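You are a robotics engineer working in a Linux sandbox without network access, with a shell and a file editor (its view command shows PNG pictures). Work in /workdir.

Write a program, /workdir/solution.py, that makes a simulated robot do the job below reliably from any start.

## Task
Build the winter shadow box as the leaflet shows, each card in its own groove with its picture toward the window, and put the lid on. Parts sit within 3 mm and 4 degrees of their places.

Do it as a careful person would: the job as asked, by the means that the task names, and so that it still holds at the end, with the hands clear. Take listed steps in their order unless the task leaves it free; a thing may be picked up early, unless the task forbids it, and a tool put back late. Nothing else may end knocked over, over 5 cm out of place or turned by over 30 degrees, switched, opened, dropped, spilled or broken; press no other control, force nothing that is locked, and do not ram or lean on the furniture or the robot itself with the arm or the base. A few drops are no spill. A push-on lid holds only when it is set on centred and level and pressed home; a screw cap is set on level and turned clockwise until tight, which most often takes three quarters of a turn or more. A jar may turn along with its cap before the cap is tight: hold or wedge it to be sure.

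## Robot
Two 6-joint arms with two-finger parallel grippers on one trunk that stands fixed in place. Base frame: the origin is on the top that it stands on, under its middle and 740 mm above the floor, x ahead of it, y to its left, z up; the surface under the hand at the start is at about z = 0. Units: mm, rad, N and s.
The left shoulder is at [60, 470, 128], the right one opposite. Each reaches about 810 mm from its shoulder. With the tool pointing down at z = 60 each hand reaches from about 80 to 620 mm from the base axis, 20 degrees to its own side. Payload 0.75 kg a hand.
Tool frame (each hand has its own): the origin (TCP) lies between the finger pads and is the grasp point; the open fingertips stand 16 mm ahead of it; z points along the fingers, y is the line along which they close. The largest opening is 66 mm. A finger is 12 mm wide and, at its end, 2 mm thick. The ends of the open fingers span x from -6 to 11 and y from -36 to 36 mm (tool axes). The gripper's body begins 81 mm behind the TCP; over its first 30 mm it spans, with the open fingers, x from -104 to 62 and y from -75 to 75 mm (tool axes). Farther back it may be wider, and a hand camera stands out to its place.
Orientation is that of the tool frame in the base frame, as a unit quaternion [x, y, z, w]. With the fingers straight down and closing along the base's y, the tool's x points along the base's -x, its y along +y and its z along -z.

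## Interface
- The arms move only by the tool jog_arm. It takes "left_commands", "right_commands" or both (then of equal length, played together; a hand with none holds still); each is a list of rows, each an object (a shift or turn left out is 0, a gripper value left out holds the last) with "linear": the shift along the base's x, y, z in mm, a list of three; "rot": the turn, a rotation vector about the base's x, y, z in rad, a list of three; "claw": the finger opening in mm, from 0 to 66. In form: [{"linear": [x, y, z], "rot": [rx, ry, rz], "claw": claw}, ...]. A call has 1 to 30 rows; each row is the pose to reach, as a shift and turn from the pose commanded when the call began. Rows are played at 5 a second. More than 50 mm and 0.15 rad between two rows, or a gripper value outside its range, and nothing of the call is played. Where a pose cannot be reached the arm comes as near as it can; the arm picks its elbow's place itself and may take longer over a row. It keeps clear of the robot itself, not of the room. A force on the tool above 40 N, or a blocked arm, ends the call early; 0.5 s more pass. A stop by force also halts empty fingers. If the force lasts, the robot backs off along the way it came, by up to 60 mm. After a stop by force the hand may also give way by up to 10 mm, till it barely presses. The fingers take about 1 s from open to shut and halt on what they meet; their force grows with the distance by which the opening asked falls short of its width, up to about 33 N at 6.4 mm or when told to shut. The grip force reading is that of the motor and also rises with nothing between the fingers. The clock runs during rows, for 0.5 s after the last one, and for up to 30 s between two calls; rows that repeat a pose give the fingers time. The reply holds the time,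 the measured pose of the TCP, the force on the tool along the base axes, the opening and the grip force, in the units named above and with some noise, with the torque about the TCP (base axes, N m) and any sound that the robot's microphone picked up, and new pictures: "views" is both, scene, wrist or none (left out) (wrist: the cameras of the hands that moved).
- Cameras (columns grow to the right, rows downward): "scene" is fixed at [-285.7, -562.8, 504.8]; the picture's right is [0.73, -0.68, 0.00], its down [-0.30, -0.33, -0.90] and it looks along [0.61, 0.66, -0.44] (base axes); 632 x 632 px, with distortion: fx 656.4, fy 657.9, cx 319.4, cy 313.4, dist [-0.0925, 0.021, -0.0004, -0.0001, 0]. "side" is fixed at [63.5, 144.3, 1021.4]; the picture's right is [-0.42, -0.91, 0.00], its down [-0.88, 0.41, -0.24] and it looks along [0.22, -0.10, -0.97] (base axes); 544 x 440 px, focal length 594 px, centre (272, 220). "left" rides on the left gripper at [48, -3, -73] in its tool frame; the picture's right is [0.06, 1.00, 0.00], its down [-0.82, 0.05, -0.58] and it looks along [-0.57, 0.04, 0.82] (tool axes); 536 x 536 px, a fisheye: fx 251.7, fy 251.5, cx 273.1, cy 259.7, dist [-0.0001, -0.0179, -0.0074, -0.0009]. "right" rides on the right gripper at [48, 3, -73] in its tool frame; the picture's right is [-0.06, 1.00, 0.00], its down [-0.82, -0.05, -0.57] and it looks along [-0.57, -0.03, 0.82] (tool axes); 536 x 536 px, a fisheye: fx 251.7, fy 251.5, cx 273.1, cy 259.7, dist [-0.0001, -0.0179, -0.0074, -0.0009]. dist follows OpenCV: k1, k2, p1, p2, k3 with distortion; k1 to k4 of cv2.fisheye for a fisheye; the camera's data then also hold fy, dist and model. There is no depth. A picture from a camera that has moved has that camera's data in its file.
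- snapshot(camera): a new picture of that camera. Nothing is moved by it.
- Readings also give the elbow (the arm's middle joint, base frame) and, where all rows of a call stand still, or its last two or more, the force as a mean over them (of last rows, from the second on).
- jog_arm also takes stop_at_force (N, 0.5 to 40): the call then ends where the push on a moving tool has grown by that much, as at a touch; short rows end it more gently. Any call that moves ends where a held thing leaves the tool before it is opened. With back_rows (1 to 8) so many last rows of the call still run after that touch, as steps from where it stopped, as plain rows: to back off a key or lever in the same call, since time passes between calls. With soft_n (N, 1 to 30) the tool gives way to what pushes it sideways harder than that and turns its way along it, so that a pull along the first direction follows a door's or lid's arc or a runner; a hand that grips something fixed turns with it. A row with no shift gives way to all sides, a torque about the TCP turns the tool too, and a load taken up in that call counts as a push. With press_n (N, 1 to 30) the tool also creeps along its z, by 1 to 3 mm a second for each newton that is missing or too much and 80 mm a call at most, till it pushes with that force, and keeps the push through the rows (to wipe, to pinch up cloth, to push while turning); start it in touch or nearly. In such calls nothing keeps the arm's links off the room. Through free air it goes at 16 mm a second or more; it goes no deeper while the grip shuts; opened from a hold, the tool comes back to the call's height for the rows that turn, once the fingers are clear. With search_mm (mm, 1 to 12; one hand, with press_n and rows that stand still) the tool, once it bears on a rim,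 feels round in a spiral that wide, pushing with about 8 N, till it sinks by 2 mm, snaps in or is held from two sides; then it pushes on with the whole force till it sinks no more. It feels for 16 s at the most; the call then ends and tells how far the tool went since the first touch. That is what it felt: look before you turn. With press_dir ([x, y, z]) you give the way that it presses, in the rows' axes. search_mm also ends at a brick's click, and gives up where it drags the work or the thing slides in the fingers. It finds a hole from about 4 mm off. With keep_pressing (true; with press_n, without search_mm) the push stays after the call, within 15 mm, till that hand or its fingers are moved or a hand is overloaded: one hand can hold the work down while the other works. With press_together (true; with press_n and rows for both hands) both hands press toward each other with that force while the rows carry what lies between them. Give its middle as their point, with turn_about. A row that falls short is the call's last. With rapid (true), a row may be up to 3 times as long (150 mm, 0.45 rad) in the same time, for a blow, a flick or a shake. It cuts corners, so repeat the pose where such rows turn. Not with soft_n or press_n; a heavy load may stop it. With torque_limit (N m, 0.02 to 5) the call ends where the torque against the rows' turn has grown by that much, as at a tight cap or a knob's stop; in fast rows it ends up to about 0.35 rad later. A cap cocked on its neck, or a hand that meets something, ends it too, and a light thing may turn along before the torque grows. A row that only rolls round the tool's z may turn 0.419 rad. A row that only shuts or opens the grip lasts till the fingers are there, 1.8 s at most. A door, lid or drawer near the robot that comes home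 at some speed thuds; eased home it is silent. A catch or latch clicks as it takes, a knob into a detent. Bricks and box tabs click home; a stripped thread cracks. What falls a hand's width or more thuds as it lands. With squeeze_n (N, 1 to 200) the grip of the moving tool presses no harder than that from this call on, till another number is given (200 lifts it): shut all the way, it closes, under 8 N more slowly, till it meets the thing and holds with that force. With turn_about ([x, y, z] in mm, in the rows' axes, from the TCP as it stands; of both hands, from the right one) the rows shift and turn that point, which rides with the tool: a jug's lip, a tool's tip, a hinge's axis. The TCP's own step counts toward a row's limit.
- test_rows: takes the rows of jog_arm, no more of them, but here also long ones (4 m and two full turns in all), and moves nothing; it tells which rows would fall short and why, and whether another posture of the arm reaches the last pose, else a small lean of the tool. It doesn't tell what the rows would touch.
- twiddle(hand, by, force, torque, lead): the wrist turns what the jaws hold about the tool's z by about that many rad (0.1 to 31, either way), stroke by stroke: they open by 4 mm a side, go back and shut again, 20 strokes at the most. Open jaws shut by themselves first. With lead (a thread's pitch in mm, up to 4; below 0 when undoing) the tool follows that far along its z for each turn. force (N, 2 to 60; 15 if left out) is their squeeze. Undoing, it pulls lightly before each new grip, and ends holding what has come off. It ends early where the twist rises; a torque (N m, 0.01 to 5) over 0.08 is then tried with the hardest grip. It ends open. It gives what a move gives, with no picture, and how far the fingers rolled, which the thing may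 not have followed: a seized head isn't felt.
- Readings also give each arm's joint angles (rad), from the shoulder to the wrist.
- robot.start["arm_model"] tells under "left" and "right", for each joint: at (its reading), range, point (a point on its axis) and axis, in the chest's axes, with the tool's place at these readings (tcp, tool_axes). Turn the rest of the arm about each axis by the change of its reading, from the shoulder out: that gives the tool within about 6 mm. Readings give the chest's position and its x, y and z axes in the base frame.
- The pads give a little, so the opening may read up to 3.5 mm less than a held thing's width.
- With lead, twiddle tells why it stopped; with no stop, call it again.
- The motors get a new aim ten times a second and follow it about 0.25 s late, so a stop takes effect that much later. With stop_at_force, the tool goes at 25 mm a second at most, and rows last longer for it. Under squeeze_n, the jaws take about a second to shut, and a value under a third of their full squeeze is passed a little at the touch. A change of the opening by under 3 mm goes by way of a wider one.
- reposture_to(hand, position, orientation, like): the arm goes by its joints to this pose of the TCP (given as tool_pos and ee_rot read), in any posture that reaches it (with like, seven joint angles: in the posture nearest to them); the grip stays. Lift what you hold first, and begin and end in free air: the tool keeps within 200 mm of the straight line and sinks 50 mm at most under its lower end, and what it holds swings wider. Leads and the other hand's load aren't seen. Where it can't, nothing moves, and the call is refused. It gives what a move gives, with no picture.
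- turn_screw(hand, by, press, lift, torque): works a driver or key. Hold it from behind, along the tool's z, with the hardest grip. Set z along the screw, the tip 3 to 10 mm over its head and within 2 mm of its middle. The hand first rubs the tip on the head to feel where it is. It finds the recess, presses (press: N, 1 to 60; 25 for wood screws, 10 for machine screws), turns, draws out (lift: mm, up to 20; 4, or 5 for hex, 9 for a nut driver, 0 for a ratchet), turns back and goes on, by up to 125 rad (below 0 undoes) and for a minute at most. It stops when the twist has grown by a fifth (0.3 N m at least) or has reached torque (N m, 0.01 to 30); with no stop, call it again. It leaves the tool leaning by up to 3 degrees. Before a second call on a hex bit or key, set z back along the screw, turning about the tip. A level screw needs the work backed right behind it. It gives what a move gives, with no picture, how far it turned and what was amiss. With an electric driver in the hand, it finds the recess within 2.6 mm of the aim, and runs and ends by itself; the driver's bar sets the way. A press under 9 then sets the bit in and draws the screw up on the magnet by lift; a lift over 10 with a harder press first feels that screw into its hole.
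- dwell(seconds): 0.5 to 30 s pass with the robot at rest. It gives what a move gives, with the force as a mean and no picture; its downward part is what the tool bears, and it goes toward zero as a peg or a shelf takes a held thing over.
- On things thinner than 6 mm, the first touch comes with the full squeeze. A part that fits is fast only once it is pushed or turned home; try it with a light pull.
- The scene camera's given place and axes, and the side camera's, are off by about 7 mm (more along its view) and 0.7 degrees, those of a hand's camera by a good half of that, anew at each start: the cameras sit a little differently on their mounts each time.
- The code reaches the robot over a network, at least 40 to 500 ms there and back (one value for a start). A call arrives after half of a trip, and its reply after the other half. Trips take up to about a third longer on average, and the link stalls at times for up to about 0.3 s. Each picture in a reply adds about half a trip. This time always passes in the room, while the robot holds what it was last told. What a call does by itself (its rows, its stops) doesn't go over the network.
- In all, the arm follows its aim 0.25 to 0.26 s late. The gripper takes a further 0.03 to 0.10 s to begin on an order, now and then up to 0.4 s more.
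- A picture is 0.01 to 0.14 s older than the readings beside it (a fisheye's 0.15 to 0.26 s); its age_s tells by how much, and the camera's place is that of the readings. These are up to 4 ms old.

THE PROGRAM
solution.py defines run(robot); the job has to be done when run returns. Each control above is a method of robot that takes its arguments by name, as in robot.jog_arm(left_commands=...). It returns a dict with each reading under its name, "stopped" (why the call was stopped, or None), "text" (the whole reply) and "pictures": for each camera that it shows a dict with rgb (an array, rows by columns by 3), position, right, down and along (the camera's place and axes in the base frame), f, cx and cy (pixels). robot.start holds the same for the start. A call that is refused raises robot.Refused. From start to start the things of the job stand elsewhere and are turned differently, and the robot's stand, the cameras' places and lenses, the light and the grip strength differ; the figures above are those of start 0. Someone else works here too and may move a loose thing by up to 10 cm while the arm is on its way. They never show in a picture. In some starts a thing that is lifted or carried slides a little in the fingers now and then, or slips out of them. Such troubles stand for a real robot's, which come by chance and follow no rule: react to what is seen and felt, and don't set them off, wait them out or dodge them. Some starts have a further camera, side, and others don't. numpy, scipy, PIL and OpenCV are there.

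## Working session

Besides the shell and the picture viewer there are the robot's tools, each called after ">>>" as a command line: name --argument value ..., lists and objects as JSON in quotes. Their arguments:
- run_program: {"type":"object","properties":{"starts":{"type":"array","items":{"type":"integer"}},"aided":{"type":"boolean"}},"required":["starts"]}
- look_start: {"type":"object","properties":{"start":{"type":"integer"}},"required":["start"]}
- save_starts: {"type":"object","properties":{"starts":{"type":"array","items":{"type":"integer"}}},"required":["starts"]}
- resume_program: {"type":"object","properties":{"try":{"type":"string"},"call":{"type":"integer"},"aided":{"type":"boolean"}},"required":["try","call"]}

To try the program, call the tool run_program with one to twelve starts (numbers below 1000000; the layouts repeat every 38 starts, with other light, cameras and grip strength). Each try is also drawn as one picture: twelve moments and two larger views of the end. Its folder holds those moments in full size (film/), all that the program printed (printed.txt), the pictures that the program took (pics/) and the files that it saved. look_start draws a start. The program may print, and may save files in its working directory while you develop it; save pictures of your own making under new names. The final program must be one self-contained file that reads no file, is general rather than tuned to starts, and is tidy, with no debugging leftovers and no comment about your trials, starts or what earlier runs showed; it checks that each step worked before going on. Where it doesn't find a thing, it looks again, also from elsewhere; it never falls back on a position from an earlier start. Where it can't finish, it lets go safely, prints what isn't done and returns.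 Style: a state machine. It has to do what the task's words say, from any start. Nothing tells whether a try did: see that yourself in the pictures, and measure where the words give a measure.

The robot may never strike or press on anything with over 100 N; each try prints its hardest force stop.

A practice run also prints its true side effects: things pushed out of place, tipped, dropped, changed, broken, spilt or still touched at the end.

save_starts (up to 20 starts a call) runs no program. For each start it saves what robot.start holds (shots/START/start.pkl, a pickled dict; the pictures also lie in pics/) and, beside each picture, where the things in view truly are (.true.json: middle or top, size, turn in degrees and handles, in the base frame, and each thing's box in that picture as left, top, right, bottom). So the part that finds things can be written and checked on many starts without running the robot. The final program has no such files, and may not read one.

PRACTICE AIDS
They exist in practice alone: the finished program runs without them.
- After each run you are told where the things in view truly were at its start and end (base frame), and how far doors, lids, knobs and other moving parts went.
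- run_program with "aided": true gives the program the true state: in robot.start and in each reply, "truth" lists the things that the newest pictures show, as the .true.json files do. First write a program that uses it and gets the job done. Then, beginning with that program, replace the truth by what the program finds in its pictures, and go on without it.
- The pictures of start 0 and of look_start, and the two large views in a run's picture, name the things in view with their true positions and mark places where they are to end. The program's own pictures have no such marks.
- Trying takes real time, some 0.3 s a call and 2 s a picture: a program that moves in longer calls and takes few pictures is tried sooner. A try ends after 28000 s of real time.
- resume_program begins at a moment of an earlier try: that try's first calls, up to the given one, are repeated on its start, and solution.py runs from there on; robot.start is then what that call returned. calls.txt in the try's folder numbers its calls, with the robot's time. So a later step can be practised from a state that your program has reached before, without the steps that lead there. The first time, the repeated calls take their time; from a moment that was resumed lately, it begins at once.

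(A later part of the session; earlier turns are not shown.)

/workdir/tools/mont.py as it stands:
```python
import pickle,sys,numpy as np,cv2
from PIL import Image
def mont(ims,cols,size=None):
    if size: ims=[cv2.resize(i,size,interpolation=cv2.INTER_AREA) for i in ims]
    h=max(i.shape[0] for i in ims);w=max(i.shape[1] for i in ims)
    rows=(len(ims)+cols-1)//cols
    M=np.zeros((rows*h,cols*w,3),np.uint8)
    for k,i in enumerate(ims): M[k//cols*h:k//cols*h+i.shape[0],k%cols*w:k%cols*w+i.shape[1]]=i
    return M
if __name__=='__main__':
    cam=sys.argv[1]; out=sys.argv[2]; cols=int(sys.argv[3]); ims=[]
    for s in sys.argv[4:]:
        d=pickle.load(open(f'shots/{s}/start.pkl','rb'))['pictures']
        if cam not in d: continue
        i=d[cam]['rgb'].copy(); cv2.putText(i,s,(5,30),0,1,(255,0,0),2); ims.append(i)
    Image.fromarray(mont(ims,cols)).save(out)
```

```bash
cd /workdir; cat src/b_vision.py
```

```text
# ------------------------------------------------------------------ pictures and edge fitting

class Picture:
    """A hand camera's picture with its lens, and a mask of the part that shows the room."""

    def __init__(self, data):
        self.rgb = np.asarray(data["rgb"])
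        self.focal = np.array([data["f"], data.get("fy", data["f"])], float)
        self.centre = np.array([data["cx"], data["cy"]], float)
        self.dist = np.asarray(data["dist"], float)
        axes = np.array([data["right"], data["down"], data["along"]], float).T
        self.read_pose = pose(data["position"], nearest_rotation(axes))
        self.log = np.log(cv2.GaussianBlur(self.rgb.astype(np.float32), (0, 0), 0.7) + 25)
        rows, cols = np.indices(self.rgb.shape[:2])
        height, width = rows.shape
        self.lit = np.hypot(rows - height / 2, cols - width / 2) < 0.5 * min(rows.shape) - 12
        self.lit &= np.hypot(rows - self.centre[1], cols - self.centre[0]) < 0.5 * min(rows.shape) - 8
        self.free = self.lit

    def leave_out(self, outlines):
        """Takes polygons, given in the camera's frame, out of the free part of the picture."""
        covered = np.zeros(self.lit.shape, np.uint8)
        for corners in outlines:
            ends = np.roll(corners, -1, axis=0)
            dense = np.linspace(corners, ends, 30, axis=1).reshape(-1, 3)
            cv2.fillPoly(covered, [np.round(self.project(dense)).astype(np.int32)], 1)
        self.free = self.lit & (cv2.dilate(covered, np.ones((9, 9), np.uint8)) == 0)

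    def project(self, points):
        """Pixels of points given in the camera's frame."""
        radius = np.hypot(points[..., 0], points[..., 1]) + 1e-9
        angle = np.minimum(np.arctan2(radius, points[..., 2]), 1.35)
        k, a2 = self.dist, angle * angle
        scale = angle * (1 + a2 * (k[0] + a2 * (k[1] + a2 * (k[2] + a2 * k[3])))) / radius
        return points[..., :2] * scale[..., None] * self.focal + self.centre

    def inside(self, mask, uv):
        col = np.clip(np.round(uv[..., 0]).astype(int), 0, mask.shape[1] - 1)
        row = np.clip(np.round(uv[..., 1]).astype(int), 0, mask.shape[0] - 1)
        return mask[row, col]

    @staticmethod
    def sample(image, uv):
        uv = uv.astype(np.float32)
        return cv2.remap(image, uv[..., 0], uv[..., 1], cv2.INTER_LINEAR, borderMode=cv2.BORDER_REPLICATE)

    def slopes(self, uv, normal, reach, step=0.5):
        """Change of log colour per pixel along each normal, within reach of uv."""
        offsets = np.arange(-reach - step, reach + 1.5 * step, step)
        line = uv[:, None] + offsets[None, :, None] * normal[:, None]
        along = normal[:, None, ::-1] * [0.8, -0.8]
        ahead, behind = line + 0.6 * normal[:, None], line - 0.6 * normal[:, None]
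        change = sum(self.sample(self.log, ahead + s * along) - self.sample(self.log, behind + s * along)
                     for s in (-1, 1))
        return offsets, change / 2.4


Edge = namedtuple("Edge", "a b bright tag mode facing", defaults=(None, "", None, None))
Fit = namedtuple("Fit", "pose modes score support information")


class Shape:
    """Straight edges of a thing, the boxes that may hide them, and ways in which it may deform.

    An edge's `bright` points to its brighter side where that is known. Its `mode` maps
    points to their shifts per unit of each deformation. With `facing` it shows only from that side.
    """

    def __init__(self, edges, boxes=(), mode_spread=(), spacing=3.0):
        self.edges, self.mode_spread = edges, np.array(mode_spread, float)
        self.boxes = np.array(boxes, float).reshape(-1, 2, 3)
        points, along, bright, tags, modes, index = [], [], [], [], [], []
        for i, edge in enumerate(edges):
            a, span = np.array(edge.a, float), np.subtract(edge.b, edge.a)
            count = max(1, int(round(np.linalg.norm(span) / spacing)))
            run = a + np.outer((np.arange(count) + 0.5) / count, span)
            points.append(run)
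            along += [span / count] * count
            bright += [np.zeros(3) if edge.bright is None else edge.bright] * count
            tags += [edge.tag] * count
            index += [i] * count
            modes.append(edge.mode(run) if edge.mode else np.zeros((count, len(self.mode_spread), 3)))
        self.points, self.modes = np.concatenate(points), np.concatenate(modes)
        self.along, self.bright = np.array(along, float), np.array(bright, float)
        self.tags, self.index = np.array(tags), np.array(index)
        self.facing = np.array([np.zeros(3) if e.facing is None else e.facing for e in edges])[self.index]

    def bent(self, modes):
        return self.points + np.einsum("nkj,k->nj", self.modes, modes)


def hidden(points, eye, boxes, skin=0.2):
    """Which points lie behind one of the axis-parallel boxes, seen from eye."""
    if not len(boxes):
        return np.zeros(len(points), bool)
    ray = eye - points
    ray = np.where(np.abs(ray) < 1e-9, 1e-9, ray)[:, None]
    near, far = (boxes[None, :, 0] + skin - points[:, None]) / ray, (boxes[None, :, 1] - skin - points[:, None]) / ray
    enter, leave = np.minimum(near, far).max(2), np.maximum(near, far).min(2)
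    return ((enter < leave) & (leave > 0) & (enter < 1)).any(1)


Sight = namedtuple("Sight", "index uv normal sign weight")


def sight(pic, shape, T, modes, blockers=()):
    """Where the visible edge points of a shape at pose T (camera frame) fall in the picture."""
    points = shape.bent(modes)
    seen = apply(T, points)
    uv = pic.project(seen)
    ok = pic.inside(pic.free, uv)
    ok &= (unit(inv(T)[:3, 3] - points) * shape.facing).sum(1) > -0.06
    ok[ok] = ~hidden(shape.points[ok], inv(T)[:3, 3], shape.boxes)
    for frame, boxes in blockers:
        ok[ok] = ~hidden(apply(inv(frame), seen[ok]), inv(frame)[:3, 3], boxes)
    index = np.nonzero(ok)[0]
    seen, uv = seen[index], uv[index]
    tangent = (pic.project(seen + 0.1 * shape.along[index] @ T[:3, :3].T) - uv) * 10
    normal = unit(tangent)[:, ::-1] * [1, -1]
    sign = ((pic.project(seen + 0.1 * shape.bright[index] @ T[:3, :3].T) - uv) * normal).sum(1) * 10
    sign = np.where(np.abs(sign) > 0.15, np.sign(sign), 0)
    return Sight(index, uv, normal, sign, np.minimum(np.linalg.norm(tangent, axis=1) / 3, 1.5))


def edge_strength(pic, view, reach):
    offsets, slope = pic.slopes(view.uv, view.normal, reach)
    strength = np.sqrt((slope ** 2).mean(2) + 2 * slope.var(2))
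    wrong_way = view.sign[:, None] * slope.mean(2) < 0
    return offsets, np.where(wrong_way, 0, strength)


def edge_peaks(pic, view, reach):
    """Sub-pixel offsets and trust (0 to 1) of all edges that cross each point's normal."""
    offsets, strength = edge_strength(pic, view, reach)
    left, mid, right = strength[:, :-2], strength[:, 1:-1], strength[:, 2:]
    peak = (mid > left) & (mid >= right) & (mid > 0.012)
    fine = np.clip(0.25 * (left - right) / np.minimum(left - 2 * mid + right, -1e-9), -0.25, 0.25)
    return offsets[1:-1] + fine, np.where(peak, mid ** 2 / (mid ** 2 + 0.035 ** 2), 0)


def image_jacobian(pic, shape, T, modes, view):
    """Pixels along the normals per shift and turn of the shape (own axes) and per deformation."""
    points = shape.bent(modes)[view.index]
    seen = apply(T, points)
    per_mm = np.stack([((pic.project(seen + 0.01 * T[:3, k]) - view.uv) * view.normal).sum(1) * 100
                       for k in range(3)], 1)
    return np.hstack([per_mm, np.cross(points, per_mm), np.einsum("nkj,nj->nk", shape.modes[view.index], per_mm)])


def assess(pic, shape, T, modes, blockers=()):
    """For each tag, how much of its edges is met in the picture and how much is in view."""
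    view = sight(pic, shape, T, modes, blockers)
    if not len(view.index):
        return {}
    found, trust = edge_peaks(pic, view, 1.5)
    match = (trust * np.exp(-0.5 * (found / 0.7) ** 2)).max(1) * view.weight
    tags = shape.tags[view.index]
    return {tag: np.array([match[tags == tag].sum(), view.weight[tags == tag].sum()]) for tag in set(tags)}


def evidence(support):
    return sum(met - 0.45 * shown for met, shown in support.values())


def fit_shape(pic, shape, start, modes, prior, reaches=(3, 2, 1.5), blockers=()):
    """Moves a shape from its start pose (camera frame) onto the picture's edges.

    prior is (pose, 6 x 6 information in that pose's own axes). The fit's information is
    what the edges alone tell about the pose.
    """
    T, count = start, len(shape.mode_spread)
    pull = np.zeros((6 + count, 6 + count))
    pull[:6, :6], pull[6:, 6:] = prior[1], np.diag(shape.mode_spread ** -2.0)
    for reach in reaches:
        view = sight(pic, shape, T, modes, blockers)
        if len(view.index) < 8:
            return Fit(T, modes, 0.0, {}, np.zeros((6, 6)))
        found, trust = edge_peaks(pic, view, reach)
        J = image_jacobian(pic, shape, T, modes, view)
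        away, step = np.r_[to_six(inv(prior[0]) @ T), modes], np.zeros(6 + count)
        for width in reach * np.array([0.7, 0.55, 0.45, 0.35, 0.3, 0.3]):
            liking = trust * np.exp(-0.5 * ((found - (J @ step)[:, None]) / width) ** 2)
            best = liking.argmax(1)[:, None]
            target = np.take_along_axis(found, best, 1)[:, 0]
            weight = np.take_along_axis(liking, best, 1)[:, 0] * view.weight / (0.5 + width) ** 2
            total = J.T @ (J * weight[:, None]) + pull
            step = np.linalg.solve(total, J.T @ (weight * target) - pull @ away)
        T, modes = T @ from_six(step), modes + step[6:]
    support = assess(pic, shape, T, modes, blockers)
    met, shown = sum(support.values(), np.zeros(2))
    return Fit(T, modes, met / (shown + 10), support, np.linalg.inv(np.linalg.inv(total)[:6, :6]) - prior[1])


def likely_poses(pic, shape, start, modes, covariance, blockers=(), keep=3):
    """Starts for a fit: poses and deformations near start under which many edges are met."""
    view = sight(pic, shape, start, modes, blockers)
    if len(view.index) < 8:
        return []
    J = image_jacobian(pic, shape, start, modes, view)
    root = np.zeros((J.shape[1],) * 2)
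    root[:6, :6], root[6:, 6:] = np.linalg.cholesky(covariance), np.diag(shape.mode_spread)
    wander = np.linalg.norm(J @ root, axis=1)
    reach = int(np.clip(2.5 * np.percentile(wander, 80), 4, 24))
    found, trust = edge_peaks(pic, view, reach)
    trust = (trust * view.weight[:, None]).astype(np.float32)
    dice, rows = np.random.default_rng(0), np.arange(len(J))
    tries = dice.normal(size=(1500, len(root)))
    for blur in (2.5, 1.8, 1.3, 1.0, 0.8):
        bell = np.exp(-0.5 * (np.arange(-14, 15) * 0.5 / blur) ** 2)
        table = np.pad(np.max([np.roll(trust, k - 14, 1) * b for k, b in enumerate(bell) if b > 0.05], 0), ((0, 0), (1, 1)))
        moves = (tries @ (J @ root).T).astype(np.float32)
        columns = np.clip(2 * (moves + reach) + 1.5, 0, table.shape[1] - 1).astype(int)
        worth = table[rows, columns].sum(1) / view.weight.sum() - 0.002 * (tries ** 2).sum(1)
        leaders = []
        for i in np.argsort(-worth)[:300]:
            if len(leaders) < 4 * keep and all(np.abs(moves[i] - moves[j]).mean() > 1.0 for j in leaders):
                leaders.append(i)
        narrow = np.linalg.inv((J @ root).T @ (J @ root) / (len(J) * (0.5 * blur) ** 2) + 4 * np.eye(len(root)))
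        jitter = dice.normal(size=(len(leaders), 80, len(root))) @ np.linalg.cholesky(narrow).T
        jitter[:, 0] = 0
        best, tries = tries[leaders], (tries[leaders][:, None] + jitter).reshape(-1, len(root))
    return [(start @ from_six(step), modes + step[6:]) for step in best[:keep] @ root.T]


def best_fit(pic, shape, start, modes, information, blockers=()):
    """The best of several fits within what information leaves open round start."""
    starts = [(start, modes)] + likely_poses(pic, shape, start, modes, np.linalg.inv(information), blockers)
    return max((fit_shape(pic, shape, T, bend, (start, information), blockers=blockers) for T, bend in starts),
               key=lambda fit: fit.score)


def spread(mm, degrees, about=(0, 0, 0)):
    """Information of a pose that is known to so many mm and degrees about a point of its own."""
    lever = np.eye(6)
    lever[:3, 3:] = np.cross(np.eye(3), about).T
    sigma = np.r_[np.broadcast_to(mm, 3), np.broadcast_to(degrees, 3) * DEG]
    return lever.T @ np.diag(sigma ** -2.0) @ lever


def sweep(pic, camera, level, centre, radius, yaws, keep=4, cell=2.5):
    """Poses on the table, within radius of centre, at which some level edges match best."""
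    half = int((radius + 115) / cell)
    size, rim = 2 * half + 1, int(112 / cell)
    ticks = (np.arange(size) - half) * cell
    east, north = np.meshgrid(ticks + centre[0], ticks + centre[1])
    layers = {}
    for height in {e.a[2] for e in level}:
        uv = pic.project(apply(inv(camera), np.dstack([east, north, np.full_like(east, height)])))
        flat = cv2.GaussianBlur(pic.sample(pic.log, uv), (0, 0), 0.8)
        layers[height] = np.dstack([flat, pic.inside(pic.free, uv).astype(np.float32)])
    found = []
    for yaw in yaws:
        warp = cv2.getRotationMatrix2D((half, half), yaw / DEG, 1.0)
        maps = {}
        for height, layer in layers.items():
            turned = cv2.warpAffine(layer, warp, (size, size))
            colour, free = np.ascontiguousarray(turned[..., :3]), turned[..., 3] > 0.99
            slope = [cv2.Sobel(colour, cv2.CV_32F, 1 - k, k, scale=0.125) for k in (0, 1)]
            grey = [cv2.transform(s, np.full((1, 3), 1 / 3, np.float32)) for s in slope]
            power = [3 * cv2.transform(s * s, np.full((1, 3), 1 / 3, np.float32)) - 2 * g * g
                     for s, g in zip(slope, grey)]
            for k in (0, 1):
                clear = np.maximum(power[k] - 3 * power[1 - k], 0) / (power[k] + 0.02 ** 2)
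                for sign in (-1, 0, 1):
                    answer = cv2.dilate(clear * (sign * grey[k] >= 0), np.ones((3, 3), np.uint8))
                    maps[height, k, sign] = np.cumsum(np.where(free, answer, np.float32(0.25)), axis=k)
        total, length = 0, 0
        for e in level:
            low, high = np.round(np.sort([e.a[:2], e.b[:2]], axis=0) / cell).astype(int)
            k = int(high[0] - low[0] > high[1] - low[1])
            sums = maps[e.a[2], k, 0 if e.bright is None else int(np.sign(e.bright[k]))]
            total = total + (sums[rim + high[1]:size - rim + high[1], rim + high[0]:size - rim + high[0]]
                             - sums[rim + low[1]:size - rim + low[1], rim + low[0]:size - rim + low[0]])
            length += (high - low).max()
        for _ in range(3):
            row, col = np.unravel_index(total.argmax(), total.shape)
            place = standing(*centre[:2], yaw) @ pose((ticks[rim + col], ticks[rim + row], 0))
            found.append((total[row, col] / length, place))
            total[max(row - 4, 0):row + 5, max(col - 4, 0):col + 5] = 0
    chosen = []
    for score, place in sorted(found, key=lambda item: -item[0]):
        if len(chosen) < keep and all(np.linalg.norm(gap(place, other) / [6, 6, 6, 1, 1, 7 * DEG]) > 1
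                                      for _, other in chosen):
            chosen.append((score, place))
    return chosen
```

```bash
cd /workdir; cat src/c_shapes.py src/d_chain.py src/e_belief.py
```

```text
# ------------------------------------------------------------------ the things of the job
# Case, racks and cards: x along the cards, -y the way the pictures and the window face, z up.

CARD_HALF, CARD_HEIGHT = 65.0, 105.0
RIM, FLOOR, RIB_TOP = 134.0, 22.0, 127.2
WALL_IN, WALL_OUT = (65.5, 44.0), (71.5, 50.0)
GROOVES = 38.5 - 11.0 * np.arange(8)
RACK, SLOTS, SLOT_FLOOR, PIVOT = (73.0, 76.0, 20.0), (-60.0, -20.0, 20.0, 60.0), 8.0, 14.0
LID, KNOB = (74.0, 53.0, 14.0), (12.5, 34.0)


def ring(half_x, half_y, z, tag, bright=0):
    """Edges of a level rectangle; bright is 1 where the outside is brighter, -1 the inside."""
    edges = []
    for s in (-1, 1):
        edges.append(Edge((s * half_x, -half_y, z), (s * half_x, half_y, z), bright * s * X if bright else None, tag))
        edges.append(Edge((-half_x, s * half_y, z), (half_x, s * half_y, z), bright * s * Y if bright else None, tag))
    return edges


def case_shape(filled=0):
    """The case with cards in its first so many grooves."""
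    (xi, yi), (xo, yo) = WALL_IN, WALL_OUT
    edges = ring(xo + 0.1, yo + 0.1, RIM, "rim") + ring(xi - 0.1, yi - 0.1, RIM, "rim", 1)
    edges += ring(74, 53, 0, "foot")
    edges += [Edge((-60, -yi, 125), (60, -yi, 125), None, "window"), Edge((-60, -yo, 125), (60, -yo, 125), None, "window"),
              Edge((-60, -53, 21), (60, -53, 21), None, "window")]
    boxes = [((-xo, yi, 0), (xo, yo, RIM)), ((-xo, -yo, 125), (xo, -yi, RIM)), ((-74, -53, 0), (74, 53, 21))]
    for s in (-1, 1):
        boxes.append(((min(s * xi, s * xo), -yo, 0), (max(s * xi, s * xo), yo, RIM)))
        edges += [Edge((s * xo, t * yo, 26), (s * xo, t * yo, 130), None, "corner") for t in (-1, 1)]
        for y in GROOVES[filled:]:
            edges += [Edge((s * 60.5, y + t * 1.5, 40), (s * 60.5, y + t * 1.5, 121), t * Y, "rib") for t in (-1, 1)]
    if filled:
        boxes.append(((-xi, GROOVES[filled - 1] - 1, FLOOR), (xi, yi, FLOOR + CARD_HEIGHT)))
    return Shape(edges, boxes)


def rack_shape(stocked):
    """A rack with cards in the slots that are stocked; the lean of each card is a deformation."""
    (xr, yr, top), edges = RACK, []
    boxes = [((-xr, -yr, 0), (xr, yr, top))]
    for k, y in enumerate(SLOTS):
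        def lean(points, k=k):
            shifts = np.zeros((len(points), len(SLOTS), 3))
            shifts[:, k, 1] = (points[:, 2] - PIVOT) / (SLOT_FLOOR + CARD_HEIGHT - PIVOT)
            return shifts

        high = SLOT_FLOOR + CARD_HEIGHT
        for s in (-1, 1):
            if stocked[k]:
                facing = Y if s < 0 else None
                edges.append(Edge((-CARD_HALF, y + s, high), (CARD_HALF, y + s, high), None, f"top{k}", lean, facing))
                edges += [Edge((t * CARD_HALF, y + s, top + 3), (t * CARD_HALF, y + s, high), None, "side", lean,
                               None if s > 0 else unit(Y - 0.2 * t * X)) for t in (-1, 1)]
            else:
                edges.append(Edge((-CARD_HALF, y + 1.3 * s, top), (CARD_HALF, y + 1.3 * s, top), s * Y, f"slot{k}"))
        if stocked[k]:
            boxes.append(((-CARD_HALF, y - 1, SLOT_FLOOR), (CARD_HALF, y + 1, high)))
    edges += ring(xr, yr, top, "block") + ring(xr, yr, 0, "foot")
    return Shape(edges, boxes, [3.0] * len(SLOTS))


def lid_shape():
    (xl, yl, top), (radius, high) = LID, KNOB
    rim = [(radius * np.cos(a), radius * np.sin(a), high) for a in np.linspace(0, 2 * np.pi, 25)]
    edges = ring(xl, yl, top, "plate") + [Edge(a, b, None, "knob") for a, b in zip(rim, rim[1:])]
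    return Shape(edges, [((-0.8 * radius, -0.8 * radius, top), (0.8 * radius, 0.8 * radius, high))], spacing=2.5)


def finger_corners(width, side):
    """Tool frame: a finger's root, the two ends of its tip, and a point on its back."""
    return np.array([(-16.4, 1.0, -55), (-2.3, 0.3, 16), (6.4, 0.3, 16), (6.4, 1.7, 16), (9.9, 21.6, -12)]) \
        * [1, side, 1] + [0, side * width / 2, 0]


def finger_shape(width):
    edges = []
    for side in (-1, 1):
        root, tip, nose, nail, back = finger_corners(width, side)
        edges += [Edge(root, tip, -side * Y, "inner"), Edge(tip, nose, -side * Y, "tip"), Edge(nail, back, side * Y, "back")]
    return Shape(edges, spacing=1.2)


def gripper_outlines(width):
    """Polygons in the tool frame that cover the gripper as its camera sees it."""
    outlines = [np.array([(-50, -300, -70), (-50, 300, -70), (-50, 300, -100), (-50, -300, -100)], float)]
    for side in (-1, 1):
        rest = np.array([(12, 29, -22), (16, 24, -28), (16, 300, -28), (-19, 300, -75), (-19, 1, -75)])
        outlines.append(np.vstack([finger_corners(width, side), rest * [1, side, 1] + [0, side * width / 2, 0]]))
    return outlines



# ------------------------------------------------------------------ kinematics

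JOINTS = [0, 1, 3, 4, 5, 6]
WRIST = 200.0


class Chain:
    """The joints of one arm, from the model that the robot gives."""

    def __init__(self, model, chest):
        self.zero = np.array(model["at"])[JOINTS]
        self.points = apply(chest, np.array(model["point"])[JOINTS])
        self.axes = unit(np.array(model["axis"])[JOINTS] @ chest[:3, :3].T)
        self.limits = np.array(model["range"])[JOINTS]
        self.tool = chest @ pose(model["tcp"], nearest_rotation(np.array(model["tool_axes"]).T))
        self.shoulder = self.points[1]
        self.wrist = apply(self.tool, (0, 0, -WRIST))
        self.span = np.linalg.norm(np.diff([self.shoulder, self.points[2], self.wrist], axis=0), axis=1).sum()

    def links(self, q):
        frames = [np.eye(4)]
        for point, axis, angle in zip(self.points, self.axes, q - self.zero):
            step = turn(axis * angle)
            step[:3, 3] = point - step[:3, :3] @ point
            frames.append(frames[-1] @ step)
        return np.array(frames)

    def forward(self, q):
        return self.links(q)[6] @ self.tool

    def jacobian(self, q):
        """The tool's pose, and its shift and turn along the base axes per turn of each joint."""
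        frames = self.links(q)
        T = frames[6] @ self.tool
        axes = np.einsum("nij,nj->ni", frames[:6, :3, :3], self.axes)
        points = np.einsum("nij,nj->ni", frames[:6, :3, :3], self.points) + frames[:6, :3, 3]
        return T, np.vstack([np.cross(axes, T[:3, 3] - points).T, axes.T])

    def inverse(self, goal, seed=None):
        """Joints that reach goal, near seed or else in the usual posture; None if there are none."""
        wrist = apply(goal, (0, 0, -WRIST)) - self.shoulder
        if np.linalg.norm(wrist) > self.span - 2:
            return None
        q = self.usual(goal, wrist) if seed is None else np.array(seed, float)
        for _ in range(25):
            T, J = self.jacobian(q)
            step = np.linalg.solve(J, gap(T, goal))
            q += step / max(1, np.abs(step).max() / 0.4)
            if np.abs(step).max() < 1e-5:
                if seed is None:
                    q[[3, 5]] = (q[[3, 5]] + np.pi) % (2 * np.pi) - np.pi
                return q
        return None

    def usual(self, goal, wrist):
        home = self.wrist - self.shoulder
        q = self.zero.copy()
        q[0] += np.arctan2(home[0] * wrist[1] - home[1] * wrist[0], home[:2] @ wrist[:2]) * self.axes[0, 2]
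        T = self.forward(q)
        q[5] += np.arctan2(goal[:3, 0] @ T[:3, 1], goal[:3, 0] @ T[:3, 0]) * (self.axes[5] @ self.tool[:3, 2])
        return q

    def room(self, q):
        """How far the joints are from their ends, a stretched elbow and a straight wrist (rad)."""
        stretch = np.linalg.norm(apply(self.links(q)[3], self.wrist) - self.shoulder) / self.span
        return min((q - self.limits[:, 0]).min(), (self.limits[:, 1] - q).min(),
                   2 * np.arccos(min(stretch, 1)) - 0.15, q[4] - 0.2)


# ------------------------------------------------------------------ what is known about the room

class Thing:
    """A thing on the table. size is half its length, half its width and its height."""

    def __init__(self, name, shape, size, outlines):
        self.name, self.shape, self.size, self.outlines = name, shape, size, outlines
        self.modes = np.zeros(len(shape.mode_spread))
        self.pose = None

    def levels(self):
        """Sets of level edges by which the thing can be picked out from above."""
        sets = [[e for e in self.shape.edges if e.tag.startswith(tag)] for tag in self.outlines]
        return [edges for edges in sets if len(edges) >= 4]


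def variances(mm, degrees):
    return np.diag(np.r_[np.broadcast_to(mm, 3), np.broadcast_to(degrees, 3) * DEG] ** 2)


class Belief:
    """One Kalman filter over the things' poses and the errors in the arms' readings.

    An arm's error has three parts: offsets of its joints, a fixed error of its hand, and
    a sway that changes as it moves.
    """

    SWAY = variances(0.6, 0.18)
    ON_TABLE = variances((60, 60, 1.2), (0.6, 0.6, 25))
    FIT_FLOOR = variances(0.15, 0.06)

    def __init__(self):
        self.slots, self.errors = {}, {}
        self.covariance = np.zeros((0, 0))

    def enter(self, key, covariance):
        """Adds six unknowns, or forgets what was known about them."""
        if key not in self.slots:
            self.slots[key] = slice(len(self.covariance), len(self.covariance) + 6)
            self.covariance = np.pad(self.covariance, (0, 6))
        slot = self.slots[key]
        self.covariance[slot], self.covariance[:, slot] = 0, 0
        self.covariance[slot, slot] = covariance

    def enter_arm(self, side):
        offsets = np.diag(np.array([0.025, 0.02, 0.025, 0.045, 0.045, 0.045]) ** 2)
        for part, covariance in (("joints", offsets), ("hand", variances(1.5, 0.4)), ("sway", self.SWAY)):
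            self.enter((side, part), covariance)
            self.errors[side, part] = np.zeros(6)

    def remember(self):
        poses = {key: key.pose for key in self.slots if key not in self.errors}
        return self.covariance.copy(), {key: value.copy() for key, value in self.errors.items()}, poses

    def recall(self, memory, doubted):
        """Goes back to what was known before a wrong find."""
        covariance, self.errors, poses = memory
        self.covariance = np.pad(covariance, (0, len(self.covariance) - len(covariance)))
        for thing, T in poses.items():
            thing.pose = T
        doubted.pose = None

    def loosen(self, thing, mm, degrees):
        """Allows for the thing having slid on the table."""
        slot = self.slots[thing]
        self.covariance[slot, slot] += variances((mm, mm, 0.05 * mm), (0.1 * degrees, 0.1 * degrees, degrees))

    def arm_moved(self, side, travel):
        kept, slot = np.exp(-travel / 0.6), self.slots[side, "sway"]
        self.errors[side, "sway"] *= kept
        self.covariance[slot] *= kept
        self.covariance[:, slot] *= kept
        self.covariance[slot, slot] += (1 - kept ** 2) * self.SWAY

    def offsets(self, side):
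        """The joints' offsets, and the hand's pose on the model's tool."""
        return self.errors[side, "joints"], from_six(self.errors[side, "hand"] + self.errors[side, "sway"])

    def sensitivity(self, arm, T):
        """How a pose T, seen from the arm's camera, shifts and turns with each of the arm's errors."""
        H = np.zeros((6, len(self.covariance)))
        tool, J = arm.chain.jacobian(arm.q + self.errors[arm.side, "joints"])
        lever = -adjoint(inv(T) @ arm.tool())
        H[:, self.slots[arm.side, "joints"]] = lever @ np.kron(np.eye(2), tool[:3, :3].T) @ J
        H[:, self.slots[arm.side, "hand"]] = H[:, self.slots[arm.side, "sway"]] = lever
        return H

    def expect(self, arm, thing):
        """The thing's pose in the arm's camera frame, its sensitivity and its covariance."""
        H = self.sensitivity(arm, thing.pose)
        H[:, self.slots[thing]] = np.eye(6)
        return inv(arm.camera()) @ thing.pose, H, H @ self.covariance @ H.T + self.FIT_FLOOR

    def surprise(self, arm, thing, fit):
        T, _, S = self.expect(arm, thing)
        miss = to_six(inv(T) @ fit.pose)
        return miss @ np.linalg.solve(np.eye(6) + fit.information @ S, fit.information @ miss)

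    def place(self, arm, thing, fit):
        """Takes in a thing that was found anew."""
        seen = arm.camera() @ fit.pose
        thing.pose = standing(*seen[:2, 3], yaw_of(seen), -0.5)
        self.enter(thing, self.ON_TABLE)
        self.learn(arm, thing, fit)

    def learn(self, arm, thing, fit):
        done = np.zeros(len(self.covariance))
        for _ in range(3):
            T, H, S = self.expect(arm, thing)
            gain = self.covariance @ H.T @ np.linalg.solve(np.eye(6) + fit.information @ S, fit.information)
            step = gain @ (to_six(inv(T) @ fit.pose) + H @ done) - done
            done += step
            for key, slot in self.slots.items():
                if key in self.errors:
                    self.errors[key] += step[slot]
                elif key.pose is not None:
                    key.pose = key.pose @ from_six(step[slot])
        self.covariance -= gain @ H @ self.covariance
        self.covariance = (self.covariance + self.covariance.T) / 2
        thing.modes = fit.modes
```

```bash
cd /workdir; cat src/f_arm.py src/g_room.py
```

```text
# ------------------------------------------------------------------ the arms

class Trouble(Exception):
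    """A step did not work out."""


class Stopped(Trouble):
    """The robot ended a move early."""


class Arm:
    """Moves one hand to true poses. It leads each joint by its sag and friction, learnt on the way."""

    def __init__(self, robot, side, belief):
        self.robot, self.side, self.belief = robot, side, belief
        start = robot.start
        chest = pose(start["chest position"], np.array(start["chest axes"], float).T)
        self.chain = Chain(start["arm_model"][side], chest)
        belief.enter_arm(side)
        self.q = np.array(start[side + "_joint angles"])[JOINTS]
        self.read(start)
        self.command, self.aim = self.read_pose, self.q.copy()
        self.sag = np.zeros(6)
        self.drag = np.array([2.0, 14.0, 4.0, 2.5, 2.0, 3.0]) * 1e-3
        self.heading = np.zeros(6)
        self.mount = inv(self.read_pose) @ Picture(start["pictures"][side]).read_pose
        self.load = None

    def read(self, reply):
        q = np.array(reply[self.side + "_joint angles"])[JOINTS]
        self.belief.arm_moved(self.side, np.linalg.norm(q - self.q))
        self.q, self.width = q, reply[self.side + "_width"]
        self.read_pose = pose(reply[self.side + "_tool_pos"], Rotation.from_quat(reply[self.side + "_ee_rot"]).as_matrix())

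    def tool(self, q=None):
        offsets, hand = self.belief.offsets(self.side)
        return self.chain.forward((self.q if q is None else q) + offsets) @ hand

    def camera(self):
        return self.tool() @ self.mount

    def solve(self, T, seed=None):
        """Joint readings at which the hand truly is at T, or None."""
        offsets, hand = self.belief.offsets(self.side)
        q = self.chain.inverse(T @ inv(hand), None if seed is None else seed + offsets)
        return None if q is None else q - offsets

    def room(self, T):
        q = self.solve(T)
        return -1.0 if q is None else self.chain.room(q)

    def snapshot(self):
        reply = self.robot.jog_arm(**{self.side + "_commands": [{"linear": [0, 0, 0]}]}, views="wrist")
        self.read(reply)
        return Picture(reply["pictures"][self.side])

    def picture(self):
        pic = self.snapshot()
        pic.leave_out([apply(inv(self.mount), corners) for corners in gripper_outlines(self.width)])
        return pic

    def play(self, aims, claw=None, **options):
        """Sends joint aims as rows; rows are put in between where two lie far apart."""
        poses, last = [], self.command
        for T in map(self.chain.forward, aims):
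            step = gap(last, T)
            count = int(max(np.linalg.norm(step[:3]) / 45, np.linalg.norm(step[3:]) / 0.14)) + 1
            poses += [between(last, T, (k + 1) / count) for k in range(count)]
            last = T
        for first in range(0, len(poses), 30):
            part = poses[first:first + 30]
            rows = [{"linear": step[:3].tolist(), "rot": step[3:].tolist()} for step in (gap(self.command, T) for T in part)]
            for row in rows if claw is not None else ():
                row["claw"] = float(claw)
            reply = self.robot.jog_arm(**{self.side + "_commands": rows}, **options)
            self.read(reply)
            if reply["stopped"]:
                self.command, self.aim, self.heading = self.read_pose, self.q.copy(), np.zeros(6)
                raise Stopped(reply["stopped"])
            self.command = part[-1]
        self.aim = np.array(aims[-1])

    def follow(self, path, claw=None, learn=True, **options):
        """Takes the joints through the readings in path."""
        start, before, heading, aims = self.q.copy(), self.heading.copy(), self.heading.copy(), []
        turning_point, driven = start.copy(), np.zeros(6, bool)
        for q in path:
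            moving = np.abs(q - turning_point) > 0.0011
            heading[moving], turning_point[moving] = np.sign(q - turning_point)[moving], q[moving]
            driven |= moving
            aims.append(np.where(driven, q + self.sag + heading * self.drag, self.aim))
        self.play(aims + [aims[-1]], claw, **options)
        self.heading = heading
        if not learn:
            return
        miss = np.where(driven, path[-1] - self.q, 0)
        far = np.abs(path[-1] - start).max() > 0.08
        stuck = driven & (self.q == start)
        miss = np.where(stuck, miss + 0.001 * heading, miss * (0.9 if far else 0.6))
        reversed_ = (heading * before < 0) & (not far)
        widening = np.clip(np.where(reversed_, 0.5 * heading * miss, 0), -0.3 * self.drag, 0.3 * self.drag)
        self.drag = np.clip(self.drag + widening, 0.001, 0.03)
        self.sag += miss - heading * widening

    def line(self, goals, pace=12.0):
        """Joint readings along straight lines through the goals, pace mm a row."""
        path, last = [self.q], self.tool()
        for goal in goals:
            step = gap(last, goal)
            count = int(max(np.linalg.norm(step[:3]), 300 * np.linalg.norm(step[3:])) / pace) + 1
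            for k in range(count):
                q = self.solve(between(last, goal, (k + 1) / count), path[-1])
                if q is None or self.chain.room(q) < 0:
                    raise Trouble(f"the {self.side} arm cannot reach")
                path.append(q)
            last = goal
        return path[1:]

    def go(self, *goals, pace=12.0, **options):
        self.follow(self.line(goals, pace), **options)

    def settle(self, goal, mm, degrees, point=(0, 0, 0), tries=6):
        """Corrects until a point of the tool frame is within mm (tool axes) of where goal has it."""
        for _ in range(tries):
            miss = to_six(inv(goal @ pose(point)) @ self.tool() @ pose(point))
            if (np.abs(miss[:3]) <= mm).all() and (np.abs(miss[3:]) <= np.multiply(degrees, DEG)).all():
                return True
            self.go(goal, pace=4.0)
        return False

    def grip(self, opening, **options):
        self.play([self.aim] * 3, opening, **options)


# ------------------------------------------------------------------ finding things and keeping clear of them

HAND_BALLS = np.array(
    [(0, 0, 10, 7), (0, 0, -15, 16), (0, -30, -42, 20), (0, 30, -42, 20), (55, 0, -84, 30), (0, 0, -150, 50), (0, 0, -200, 45)]
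    + [(x, y, -96, 15) for x in (-89, -45, 0, 47) for y in (-60, 0, 60)], float)
POST = (pose(), ((-110, -45, 0), (45, 45, 600)))
GOOD_FIT, FAIR_FIT = 0.62, 0.5


def hand_axes(heading, tilt=0.0, lean=0.0):
    """Fingers down and tilted toward heading, the camera on the side away from it; lean is across that."""
    return turn(heading * Z) @ turn(-tilt * Y) @ turn(lean * X) @ turn(np.pi * Y)


def box_distance(points, frame, box):
    local, (low, high) = apply(inv(frame), points), np.array(box, float)
    outside = np.maximum(low - local, local - high)
    return np.linalg.norm(np.maximum(outside, 0), axis=1) + np.minimum(outside.max(1), 0)


class Room:
    """The two arms, and the things as far as they have been found."""

    def __init__(self, robot):
        self.belief = Belief()
        self.arms = {side: Arm(robot, side, self.belief) for side in ("left", "right")}
        self.case = Thing("case", case_shape(), (74, 53, RIM), ["rim"])
        self.racks = [Thing("rack", rack_shape([True] * 4), (*RACK[:2], 114), ["top", "block"]) for _ in range(2)]
        self.lid = Thing("lid", lid_shape(), (*LID[:2], KNOB[1]), ["plate"])
        self.things = [self.case, *self.racks, self.lid]

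    def other(self, arm):
        return self.arms["right" if arm.side == "left" else "left"]

    # ---- clearance

    def obstacles(self):
        found = [t for t in self.things if t.pose is not None]
        boxes = [POST, (pose(), ((-2000, -2000, -500), (2000, 2000, 0 if len(found) == len(self.things) else 150)))]
        boxes += [(t.pose, ((-t.size[0], -t.size[1], 0), t.size)) for t in found]
        far = max([400] + [apply(t.pose, [(s * t.size[0], u * t.size[1], 0) for s in (-1, 1) for u in (-1, 1)])[:, 0].max()
                           for t in found])
        return boxes + [(pose(), ((far + ahead, -2000, 0), (2000, 2000, high))) for ahead, high in ((40, 130), (85, 270))]

    def balls(self, arm, q):
        """Middles and radii of balls that cover the hand, its load and the forearm."""
        balls = HAND_BALLS.copy()
        balls[:4, 1] += np.array([0, 0, -0.5, 0.5]) * arm.width
        balls[:2, 3] += 0.15 * arm.width
        if arm.load is not None:
            balls = np.vstack([balls, np.c_[apply(arm.load.pose, arm.load.outline), np.ones(len(arm.load.outline))]])
        T = arm.tool(q)
        elbow = apply(arm.chain.links(q)[3], arm.chain.points[2])
        forearm = np.linspace(apply(T, (0, 0, -WRIST)), elbow, 5)[1:]
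        return np.vstack([apply(T, balls[:, :3]), forearm]), np.r_[balls[:, 3], [40] * 4]

    def clearance(self, arm, q, obstacles=None):
        points, radii = self.balls(arm, q)
        others, other_radii = self.balls(self.other(arm), self.other(arm).q)
        apart = (np.linalg.norm(points[:, None] - others, axis=2) - radii[:, None] - other_radii).min()
        return min(apart - 10, *((box_distance(points, *box) - radii).min() for box in obstacles or self.obstacles()))

    def route(self, arm, start, goal, depth=3):
        """Joint readings from start to goal, lifted over whatever is in the way."""
        obstacles = self.obstacles()
        count = int(np.abs((goal - start) * [16, 16, 14, 9, 9, 8]).max()) + 1
        path = np.linspace(start, goal, count + 1)
        clear = np.array([self.clearance(arm, q, obstacles) for q in path])
        wanted = np.minimum(np.interp(np.arange(count + 1), [0, 2, max(count - 2, 2.1), max(count, 2.2)],
                                      [clear[0] - 3, 18, 18, clear[-1] - 3]), 18)
        worst = (clear - wanted).argmin()
        if clear[worst] >= wanted[worst] or worst in (0, count):
            return list(path[1:])
        if depth == 0:
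            if clear[worst] < min(4, clear[0] - 3, clear[-1] - 3):
                raise Trouble(f"the {arm.side} arm has no free way")
            return list(path[1:])
        nudges = [(0, -a, b, 0, -c, 0) for a in (0.06, 0.15, 0.3) for b in (-0.1, 0, 0.1, 0.25) for c in (0, 0.2)]
        choices = [path[worst] + nudge for nudge in np.array(nudges) if arm.chain.room(path[worst] + nudge) > 0.03]
        via = max(choices or [path[worst]],
                  key=lambda q: min(self.clearance(arm, q, obstacles), 35) - 20 * np.linalg.norm(q - path[worst]))
        return self.route(arm, start, via, depth - 1) + self.route(arm, via, goal, depth - 1)

    def travel(self, arm, goal, claw=None):
        q = arm.solve(goal)
        if q is None or arm.chain.room(q) < 0:
            raise Trouble(f"the {arm.side} arm cannot reach")
        arm.follow(self.route(arm, arm.q, q), claw)

    def park(self, arm):
        out = 1 if arm.side == "left" else -1
        goal = pose((250, 500 * out, 330)) @ hand_axes(0, 10 * DEG)
        if np.linalg.norm(gap(arm.tool(), goal)[:3]) > 60:
            self.travel(arm, goal)

    def vantage(self, arm, point, distance, headings, tilts=(0, 12, 25, 40)):
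        """A free pose from which the arm's camera has point in the middle of its open view."""
        for tilt in tilts:
            for heading in headings:
                away = unit((point - arm.chain.shoulder) * [1, 1, 0])
                axes = turn(np.cross(away, Z) * tilt * DEG) @ hand_axes(heading)
                goal = pose(point - apply(axes, arm.mount[:3, 3] + [-0.08 * distance, 0, distance])) @ axes
                q = arm.solve(goal)
                if q is not None and arm.chain.room(q) > 0.1 and self.clearance(arm, q) > 25:
                    return goal
        return None

    # ---- looking

    def calibrate_hand(self, arm):
        """Finds where the camera sits on the hand, from the fingers in its picture."""
        fit = best_fit(arm.snapshot(), finger_shape(arm.width), inv(arm.mount), np.zeros(0),
                       spread(3, 0.3, about=arm.mount[:3, 3]))
        if fit.score > GOOD_FIT:
            arm.mount = inv(fit.pose)
        return fit.score > GOOD_FIT

    def blockers(self, arm, thing):
        """Boxes that may hide the thing from the arm's camera."""
        to_camera = inv(arm.camera())
        boxes = [(to_camera @ t.pose, t.shape.boxes) for t in self.things if t.pose is not None and t is not thing]
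        if arm.load is not None:
            boxes.append((inv(arm.mount) @ arm.load.pose, arm.load.boxes))
        return boxes

    def track(self, arm, pic, thing, slid=1.0):
        """Measures a thing that is expected within about slid mm of its last place."""
        expected, _, covariance = self.belief.expect(arm, thing)
        blockers = self.blockers(arm, thing)
        for mm in (slid, 6.0):
            loose = 2 * covariance + variances((mm, mm, 0.3), (0.1, 0.1, 0.4 * mm))
            fit = best_fit(pic, thing.shape, expected, thing.modes, np.linalg.inv(loose), blockers)
            if fit.score > FAIR_FIT:
                self.belief.loosen(thing, 0.1, 0.03)
                if self.belief.surprise(arm, thing, fit) > 25:
                    self.belief.loosen(thing, 3 * mm, mm)
                self.belief.learn(arm, thing, fit)
                return fit
        return None

    def search(self, arm, pic, thing, centre, radius):
        """The best fit of a thing anywhere within radius of centre, or None."""
        camera, fits = arm.camera(), []
        for level in thing.levels():
            pivot = pose((0, 0, level[0].a[2]))
            for _, place in sweep(pic, camera, level, centre, radius, np.arange(0, 180, 4) * DEG):
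                if any(t is not thing and t.pose is not None and np.linalg.norm(gap(t.pose, place)[:2]) < 90
                       for t in self.things):
                    continue
                H = adjoint(inv(pivot)) @ self.belief.sensitivity(arm, place)
                unsure = np.sqrt(np.diag(H @ self.belief.covariance @ H.T))
                tilt = np.hypot(unsure[3:5] / DEG, 0.8)
                information = spread((3, 3, np.hypot(unsure[2], 2)), (*tilt, 2), about=pivot[:3, 3])
                for half_turn in (0, np.pi) if thing is not self.lid else (0,):
                    start = inv(camera) @ place @ turn(half_turn * Z)
                    fits.append(best_fit(pic, thing.shape, start, 0 * thing.modes, information, self.blockers(arm, thing)))
        return max(fits, key=lambda fit: fit.score, default=None)

    def view(self, arm, thing, distance, headings=None, tilts=(0, 12, 25, 40), aside=(0, 0)):
        """Takes the arm's camera to where it sees the thing, and a picture from there."""
        point = apply(thing.pose, (*aside, 0.7 * thing.size[2]))
        now = yaw_of(arm.tool()) + np.pi
        if headings is None:
            headings = sorted(yaw_of(thing.pose) + np.pi / 2 * np.arange(4), key=lambda h: -np.cos(h - now))
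        for scale in (1, 1.25, 1.6):
            goal = self.vantage(arm, point, scale * distance, headings, tilts)
            if goal is not None:
                self.travel(arm, goal)
                return arm.picture()
        raise Trouble(f"the {arm.side} arm cannot get a view of the {thing.name}")

    def discover(self, arm, pic, thing, centre, radius):
        """Looks for a thing in the picture, and keeps the find only if a closer look bears it out."""
        fit = self.search(arm, pic, thing, centre, radius)
        if fit is None or not convincing(thing, fit):
            return False
        memory = self.belief.remember()
        self.belief.place(arm, thing, fit)
        try:
            if self.track(arm, self.view(arm, thing, 230), thing, 3.0):
                return True
        except Stopped:
            raise
        except Trouble:
            pass
        self.belief.recall(memory, thing)
        return False

    def scan(self, arm, spots, wanted):
        """Looks down at one spot after another until the wanted things are found."""
        for spot in spots:
            again = True
            while again and any(t.pose is None for t in wanted):
                out = -np.pi / 2 if arm.side == "left" else np.pi / 2
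                goal = self.vantage(arm, np.array([*spot, 60.0]), 340, (out, 0.6 * out, 0))
                if goal is None:
                    break
                self.travel(arm, goal)
                pic, q, again = arm.picture(), arm.q.copy(), False
                for thing in wanted:
                    if thing.pose is None and not again:
                        again = self.discover(arm, pic, thing, spot, 220)
                        if (arm.q != q).any():
                            break


def convincing(thing, fit):
    matched, shown = fit.support.get("knob", (0, 0))
    return fit.score > 0.56 and (thing.name != "lid" or matched > 0.5 * shown > 0)
```

```bash
cd /workdir; cat src/z_dev.py exp/survey.py tools/build.py tools/dev.py tools/lv.py
```

```text
# ---- development only
import pickle, time, traceback
np.set_printoptions(suppress=True, precision=2, linewidth=200)
LOG = []
shout = print
TRACE = open('trace.txt', 'w')
def print(*a): shout(*a, file=TRACE, flush=True)
def dev_shape(sh): return dict(points=sh.points, along=sh.along, bright=sh.bright, tags=sh.tags, index=sh.index, modes=sh.modes, boxes=sh.boxes, mode_spread=sh.mode_spread, facing=sh.facing)
_snap = Arm.snapshot
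def snap(self):
    reply = self.robot.jog_arm(**{self.side + "_commands": [{"linear": [0, 0, 0]}]}, views="wrist"); self.read(reply)
    d = reply["pictures"][self.side]; pic = Picture(d); pic.n = len([l for l in LOG if l['kind'] == 'pic'])
    LOG.append(dict(kind='pic', n=pic.n, side=self.side, t=reply['t'], q=self.q.copy(), width=self.width, mount=self.mount, tool=self.tool(),
                    data={k: v for k, v in d.items() if k != 'rgb'}, png=cv2.imencode('.png', pic.rgb)[1], truth=reply.get('truth'),
                    load=None if self.load is None else self.load.pose))
    return pic
Arm.snapshot = snap
_best = best_fit
def best_fit(pic, shape, start, modes, information, blockers=()):
    f = _best(pic, shape, start, modes, information, blockers); pic.last = (shape, start, modes, information, blockers); return f
_learn = Belief.learn
def learn(self, arm, thing, fit):
    T = self.expect(arm, thing)[0]; before = thing.pose; sur = self.surprise(arm, thing, fit)
    _learn(self, arm, thing, fit)
    n = len([l for l in LOG if l['kind'] == 'pic']) - 1
    top = pose((0, 0, thing.size[2]))
    print(f'  pic{n} {arm.side[0]} {thing.name} {fit.score:.2f} miss', to_six(inv(T @ top) @ fit.pose @ top) * [1, 1, 1, 57, 57, 57], f'sur {sur:.0f} at', thing.pose[:3, 3].round(1), round(yaw_of(thing.pose) / DEG, 1), fit.modes.round(1) if len(fit.modes) else '')
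    LOG.append(dict(kind='fit', n=n, name=thing.name, fit=tuple(fit), expected=T, shape=dev_shape(thing.shape), pose=thing.pose))
Belief.learn = learn
_play = Arm.play
def play(self, aims, claw=None, **o):
    q0 = self.q.copy()
    try: _play(self, aims, claw, **o)
    finally: LOG.append(dict(kind='move', side=self.side, q0=q0, q=self.q.copy(), aim=np.array(aims[-1]), rows=len(aims), sag=self.sag.copy(), drag=self.drag.copy(), width=self.width, tool=self.tool()))
Arm.play = play
def run(robot):
    t0 = time.process_time()
    try: (experiment if 'experiment' in globals() else job_run)(robot)
    except Exception: print(traceback.format_exc()); shout(traceback.format_exc()[-160:])
    pickle.dump(LOG, open('log.pkl', 'wb'))
    shout('cpu', round(time.process_time() - t0), 'pics', sum(l['kind'] == 'pic' for l in LOG), 'moves', sum(l['kind'] == 'move' for l in LOG))
def experiment(robot):
    room = Room(robot); L, R = room.arms['left'], room.arms['right']
    for a in (L, R): print(room.calibrate_hand(a))
    room.park(R)
    room.scan(L, [(280, 180), (280, 360), (280, 0), (170, 200), (400, 200), (170, 0), (400, 0)], [room.case, *room.racks])
    for w in (40, 15, 66): L.grip(w); L.snapshot()
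    y = yaw_of(room.case.pose)
    for s in (1, -1):
        room.track(L, room.view(L, room.case, 200, [y, y + np.pi], aside=(0, 110 * s)), room.case)
    for r in room.racks:
        if np.sin(yaw_of(r.pose)) > 0: r.pose = r.pose @ turn(np.pi * Z); r.modes = -r.modes[::-1]; room.belief.enter(r, variances(1, .5))
        y = yaw_of(r.pose)
        room.track(L, room.view(L, r, 190, [y, y + np.pi], aside=(0, -110)), r)
    room.park(L)
    room.scan(R, [(280, -190), (280, -60), (170, -200), (400, -200)], [room.lid])
    for w in (40, 15, 66): R.grip(w); R.snapshot()
    r = min(room.racks, key=lambda r: r.pose[1, 3])
    pic = room.view(R, r, 230); f = room.search(R, pic, r, r.pose[:2, 3], 50); print(f.score)
    room.track(R, pic, r)
    for k, v in room.belief.errors.items(): print(k, v * ([1e3] * 6 if k[1] == 'joints' else [1, 1, 1, 57, 57, 57]))
    print(L.sag * 1e3, L.drag * 1e3)
import sys,glob
s=''.join(open(f).read() for f in sorted(glob.glob('/workdir/src/[a-y]_*.py')))
if len(sys.argv)>1:
    s=s.replace('\ndef run(robot):','\ndef job_run(robot):')+open('/workdir/src/z_dev.py').read()
    if sys.argv[1]!='dev': s+='\n\n'+open(sys.argv[1]).read()
compile(s,'solution.py','exec'); open('/workdir/solution.py','w').write(s); print(s.count('\n'),'lines')
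import sys,pickle,glob,json,time
import numpy as np
from PIL import Image
np.set_printoptions(suppress=True,precision=2,linewidth=220)
for f in sorted(glob.glob('/workdir/src/[a-y]_*.py')): exec(compile(open(f).read(),f,'exec'))
from mont import mont
def overlay(pic,items,sc=2,img=None,mask=None):
    if img is None: img=cv2.resize(pic.rgb,None,fx=sc,fy=sc,interpolation=cv2.INTER_CUBIC)
    for shape,T,modes,*c in items:
        v=sight(pic,shape,T,np.zeros(len(shape.mode_spread)) if modes is None else modes)
        for u in (v.uv+.5)*sc-.5: cv2.circle(img,tuple(np.round(u*16).astype(int)),10 if sc>1 else 4,c[0] if c else (0,255,0),-1,cv2.LINE_AA,4)
    return img
def save(ims,cols,name='a'): Image.fromarray(mont(ims,cols)).save(f'/workdir/v/{name}.png')
def label(i,t): cv2.putText(i,str(t),(5,22),0,0.6,(255,0,0),2); return i
def shot(s): return pickle.load(open(f'/workdir/shots/{s}/start.pkl','rb'))
def layout(s):
    th={}
    for f in glob.glob(f'/workdir/shots/{s}/pics/*.true.json'):
        for t in json.load(open(f))['things']: th[t['name']]=t
    return th
def tpose(t): return standing(*t['centre'][:2],t['yaw']*DEG)
def sup(f): return ' '.join(f'{k}:{a:.0f}/{b:.0f}' for k,(a,b) in sorted(f.support.items()))
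class Log:
    def __init__(s,d):
        s.L=pickle.load(open(glob.glob(f'/workdir/runs/{d}/log.pkl')[0],'rb')); s.pics={l['n']:l for l in s.L if l['kind']=='pic'}
    def pic(s,n,mask=True):
        l=s.pics[n]; p=Picture(dict(l['data'],rgb=cv2.imdecode(l['png'],1)))
        if mask: p.leave_out([apply(inv(l['mount']),c) for c in gripper_outlines(l['width'])])
        return p
    def fits(s,n): return [l for l in s.L if l['kind']=='fit' and l['n']==n]
def mkshape(d):
    sh=Shape.__new__(Shape); sh.facing=0*d['points']; sh.__dict__.update(d); return sh
"""lv.py cols scale crop run:n,n,n ...   (crop x0,y0,x1,y1 or -; n- = no overlay)"""
from dev import *
cols,sc=int(sys.argv[1]),float(sys.argv[2]); crop=[0,0,536,536] if sys.argv[3]=='-' else list(map(int,sys.argv[3].split(',')))
ims=[]
for a in sys.argv[4:]:
    d,ns=a.split(':'); g=Log(d)
    for n in ns.split(','):
        raw=n.endswith('-'); n=int(n.rstrip('-')); p=g.pic(n); F=[] if raw else g.fits(n)
        im=overlay(p,[(mkshape(f['shape']),f['fit'][0],f['fit'][1],(0,255,0) if i%2==0 else (255,0,255)) for i,f in enumerate(F)],sc=sc)
        c=[int(v*sc) for v in crop]
        ims.append(label(np.ascontiguousarray(im[c[1]:c[3],c[0]:c[2]]),f'{d[4:]} {n} '+' '.join('%.2f'%f['fit'][2] for f in F)))
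save(ims,cols)
```

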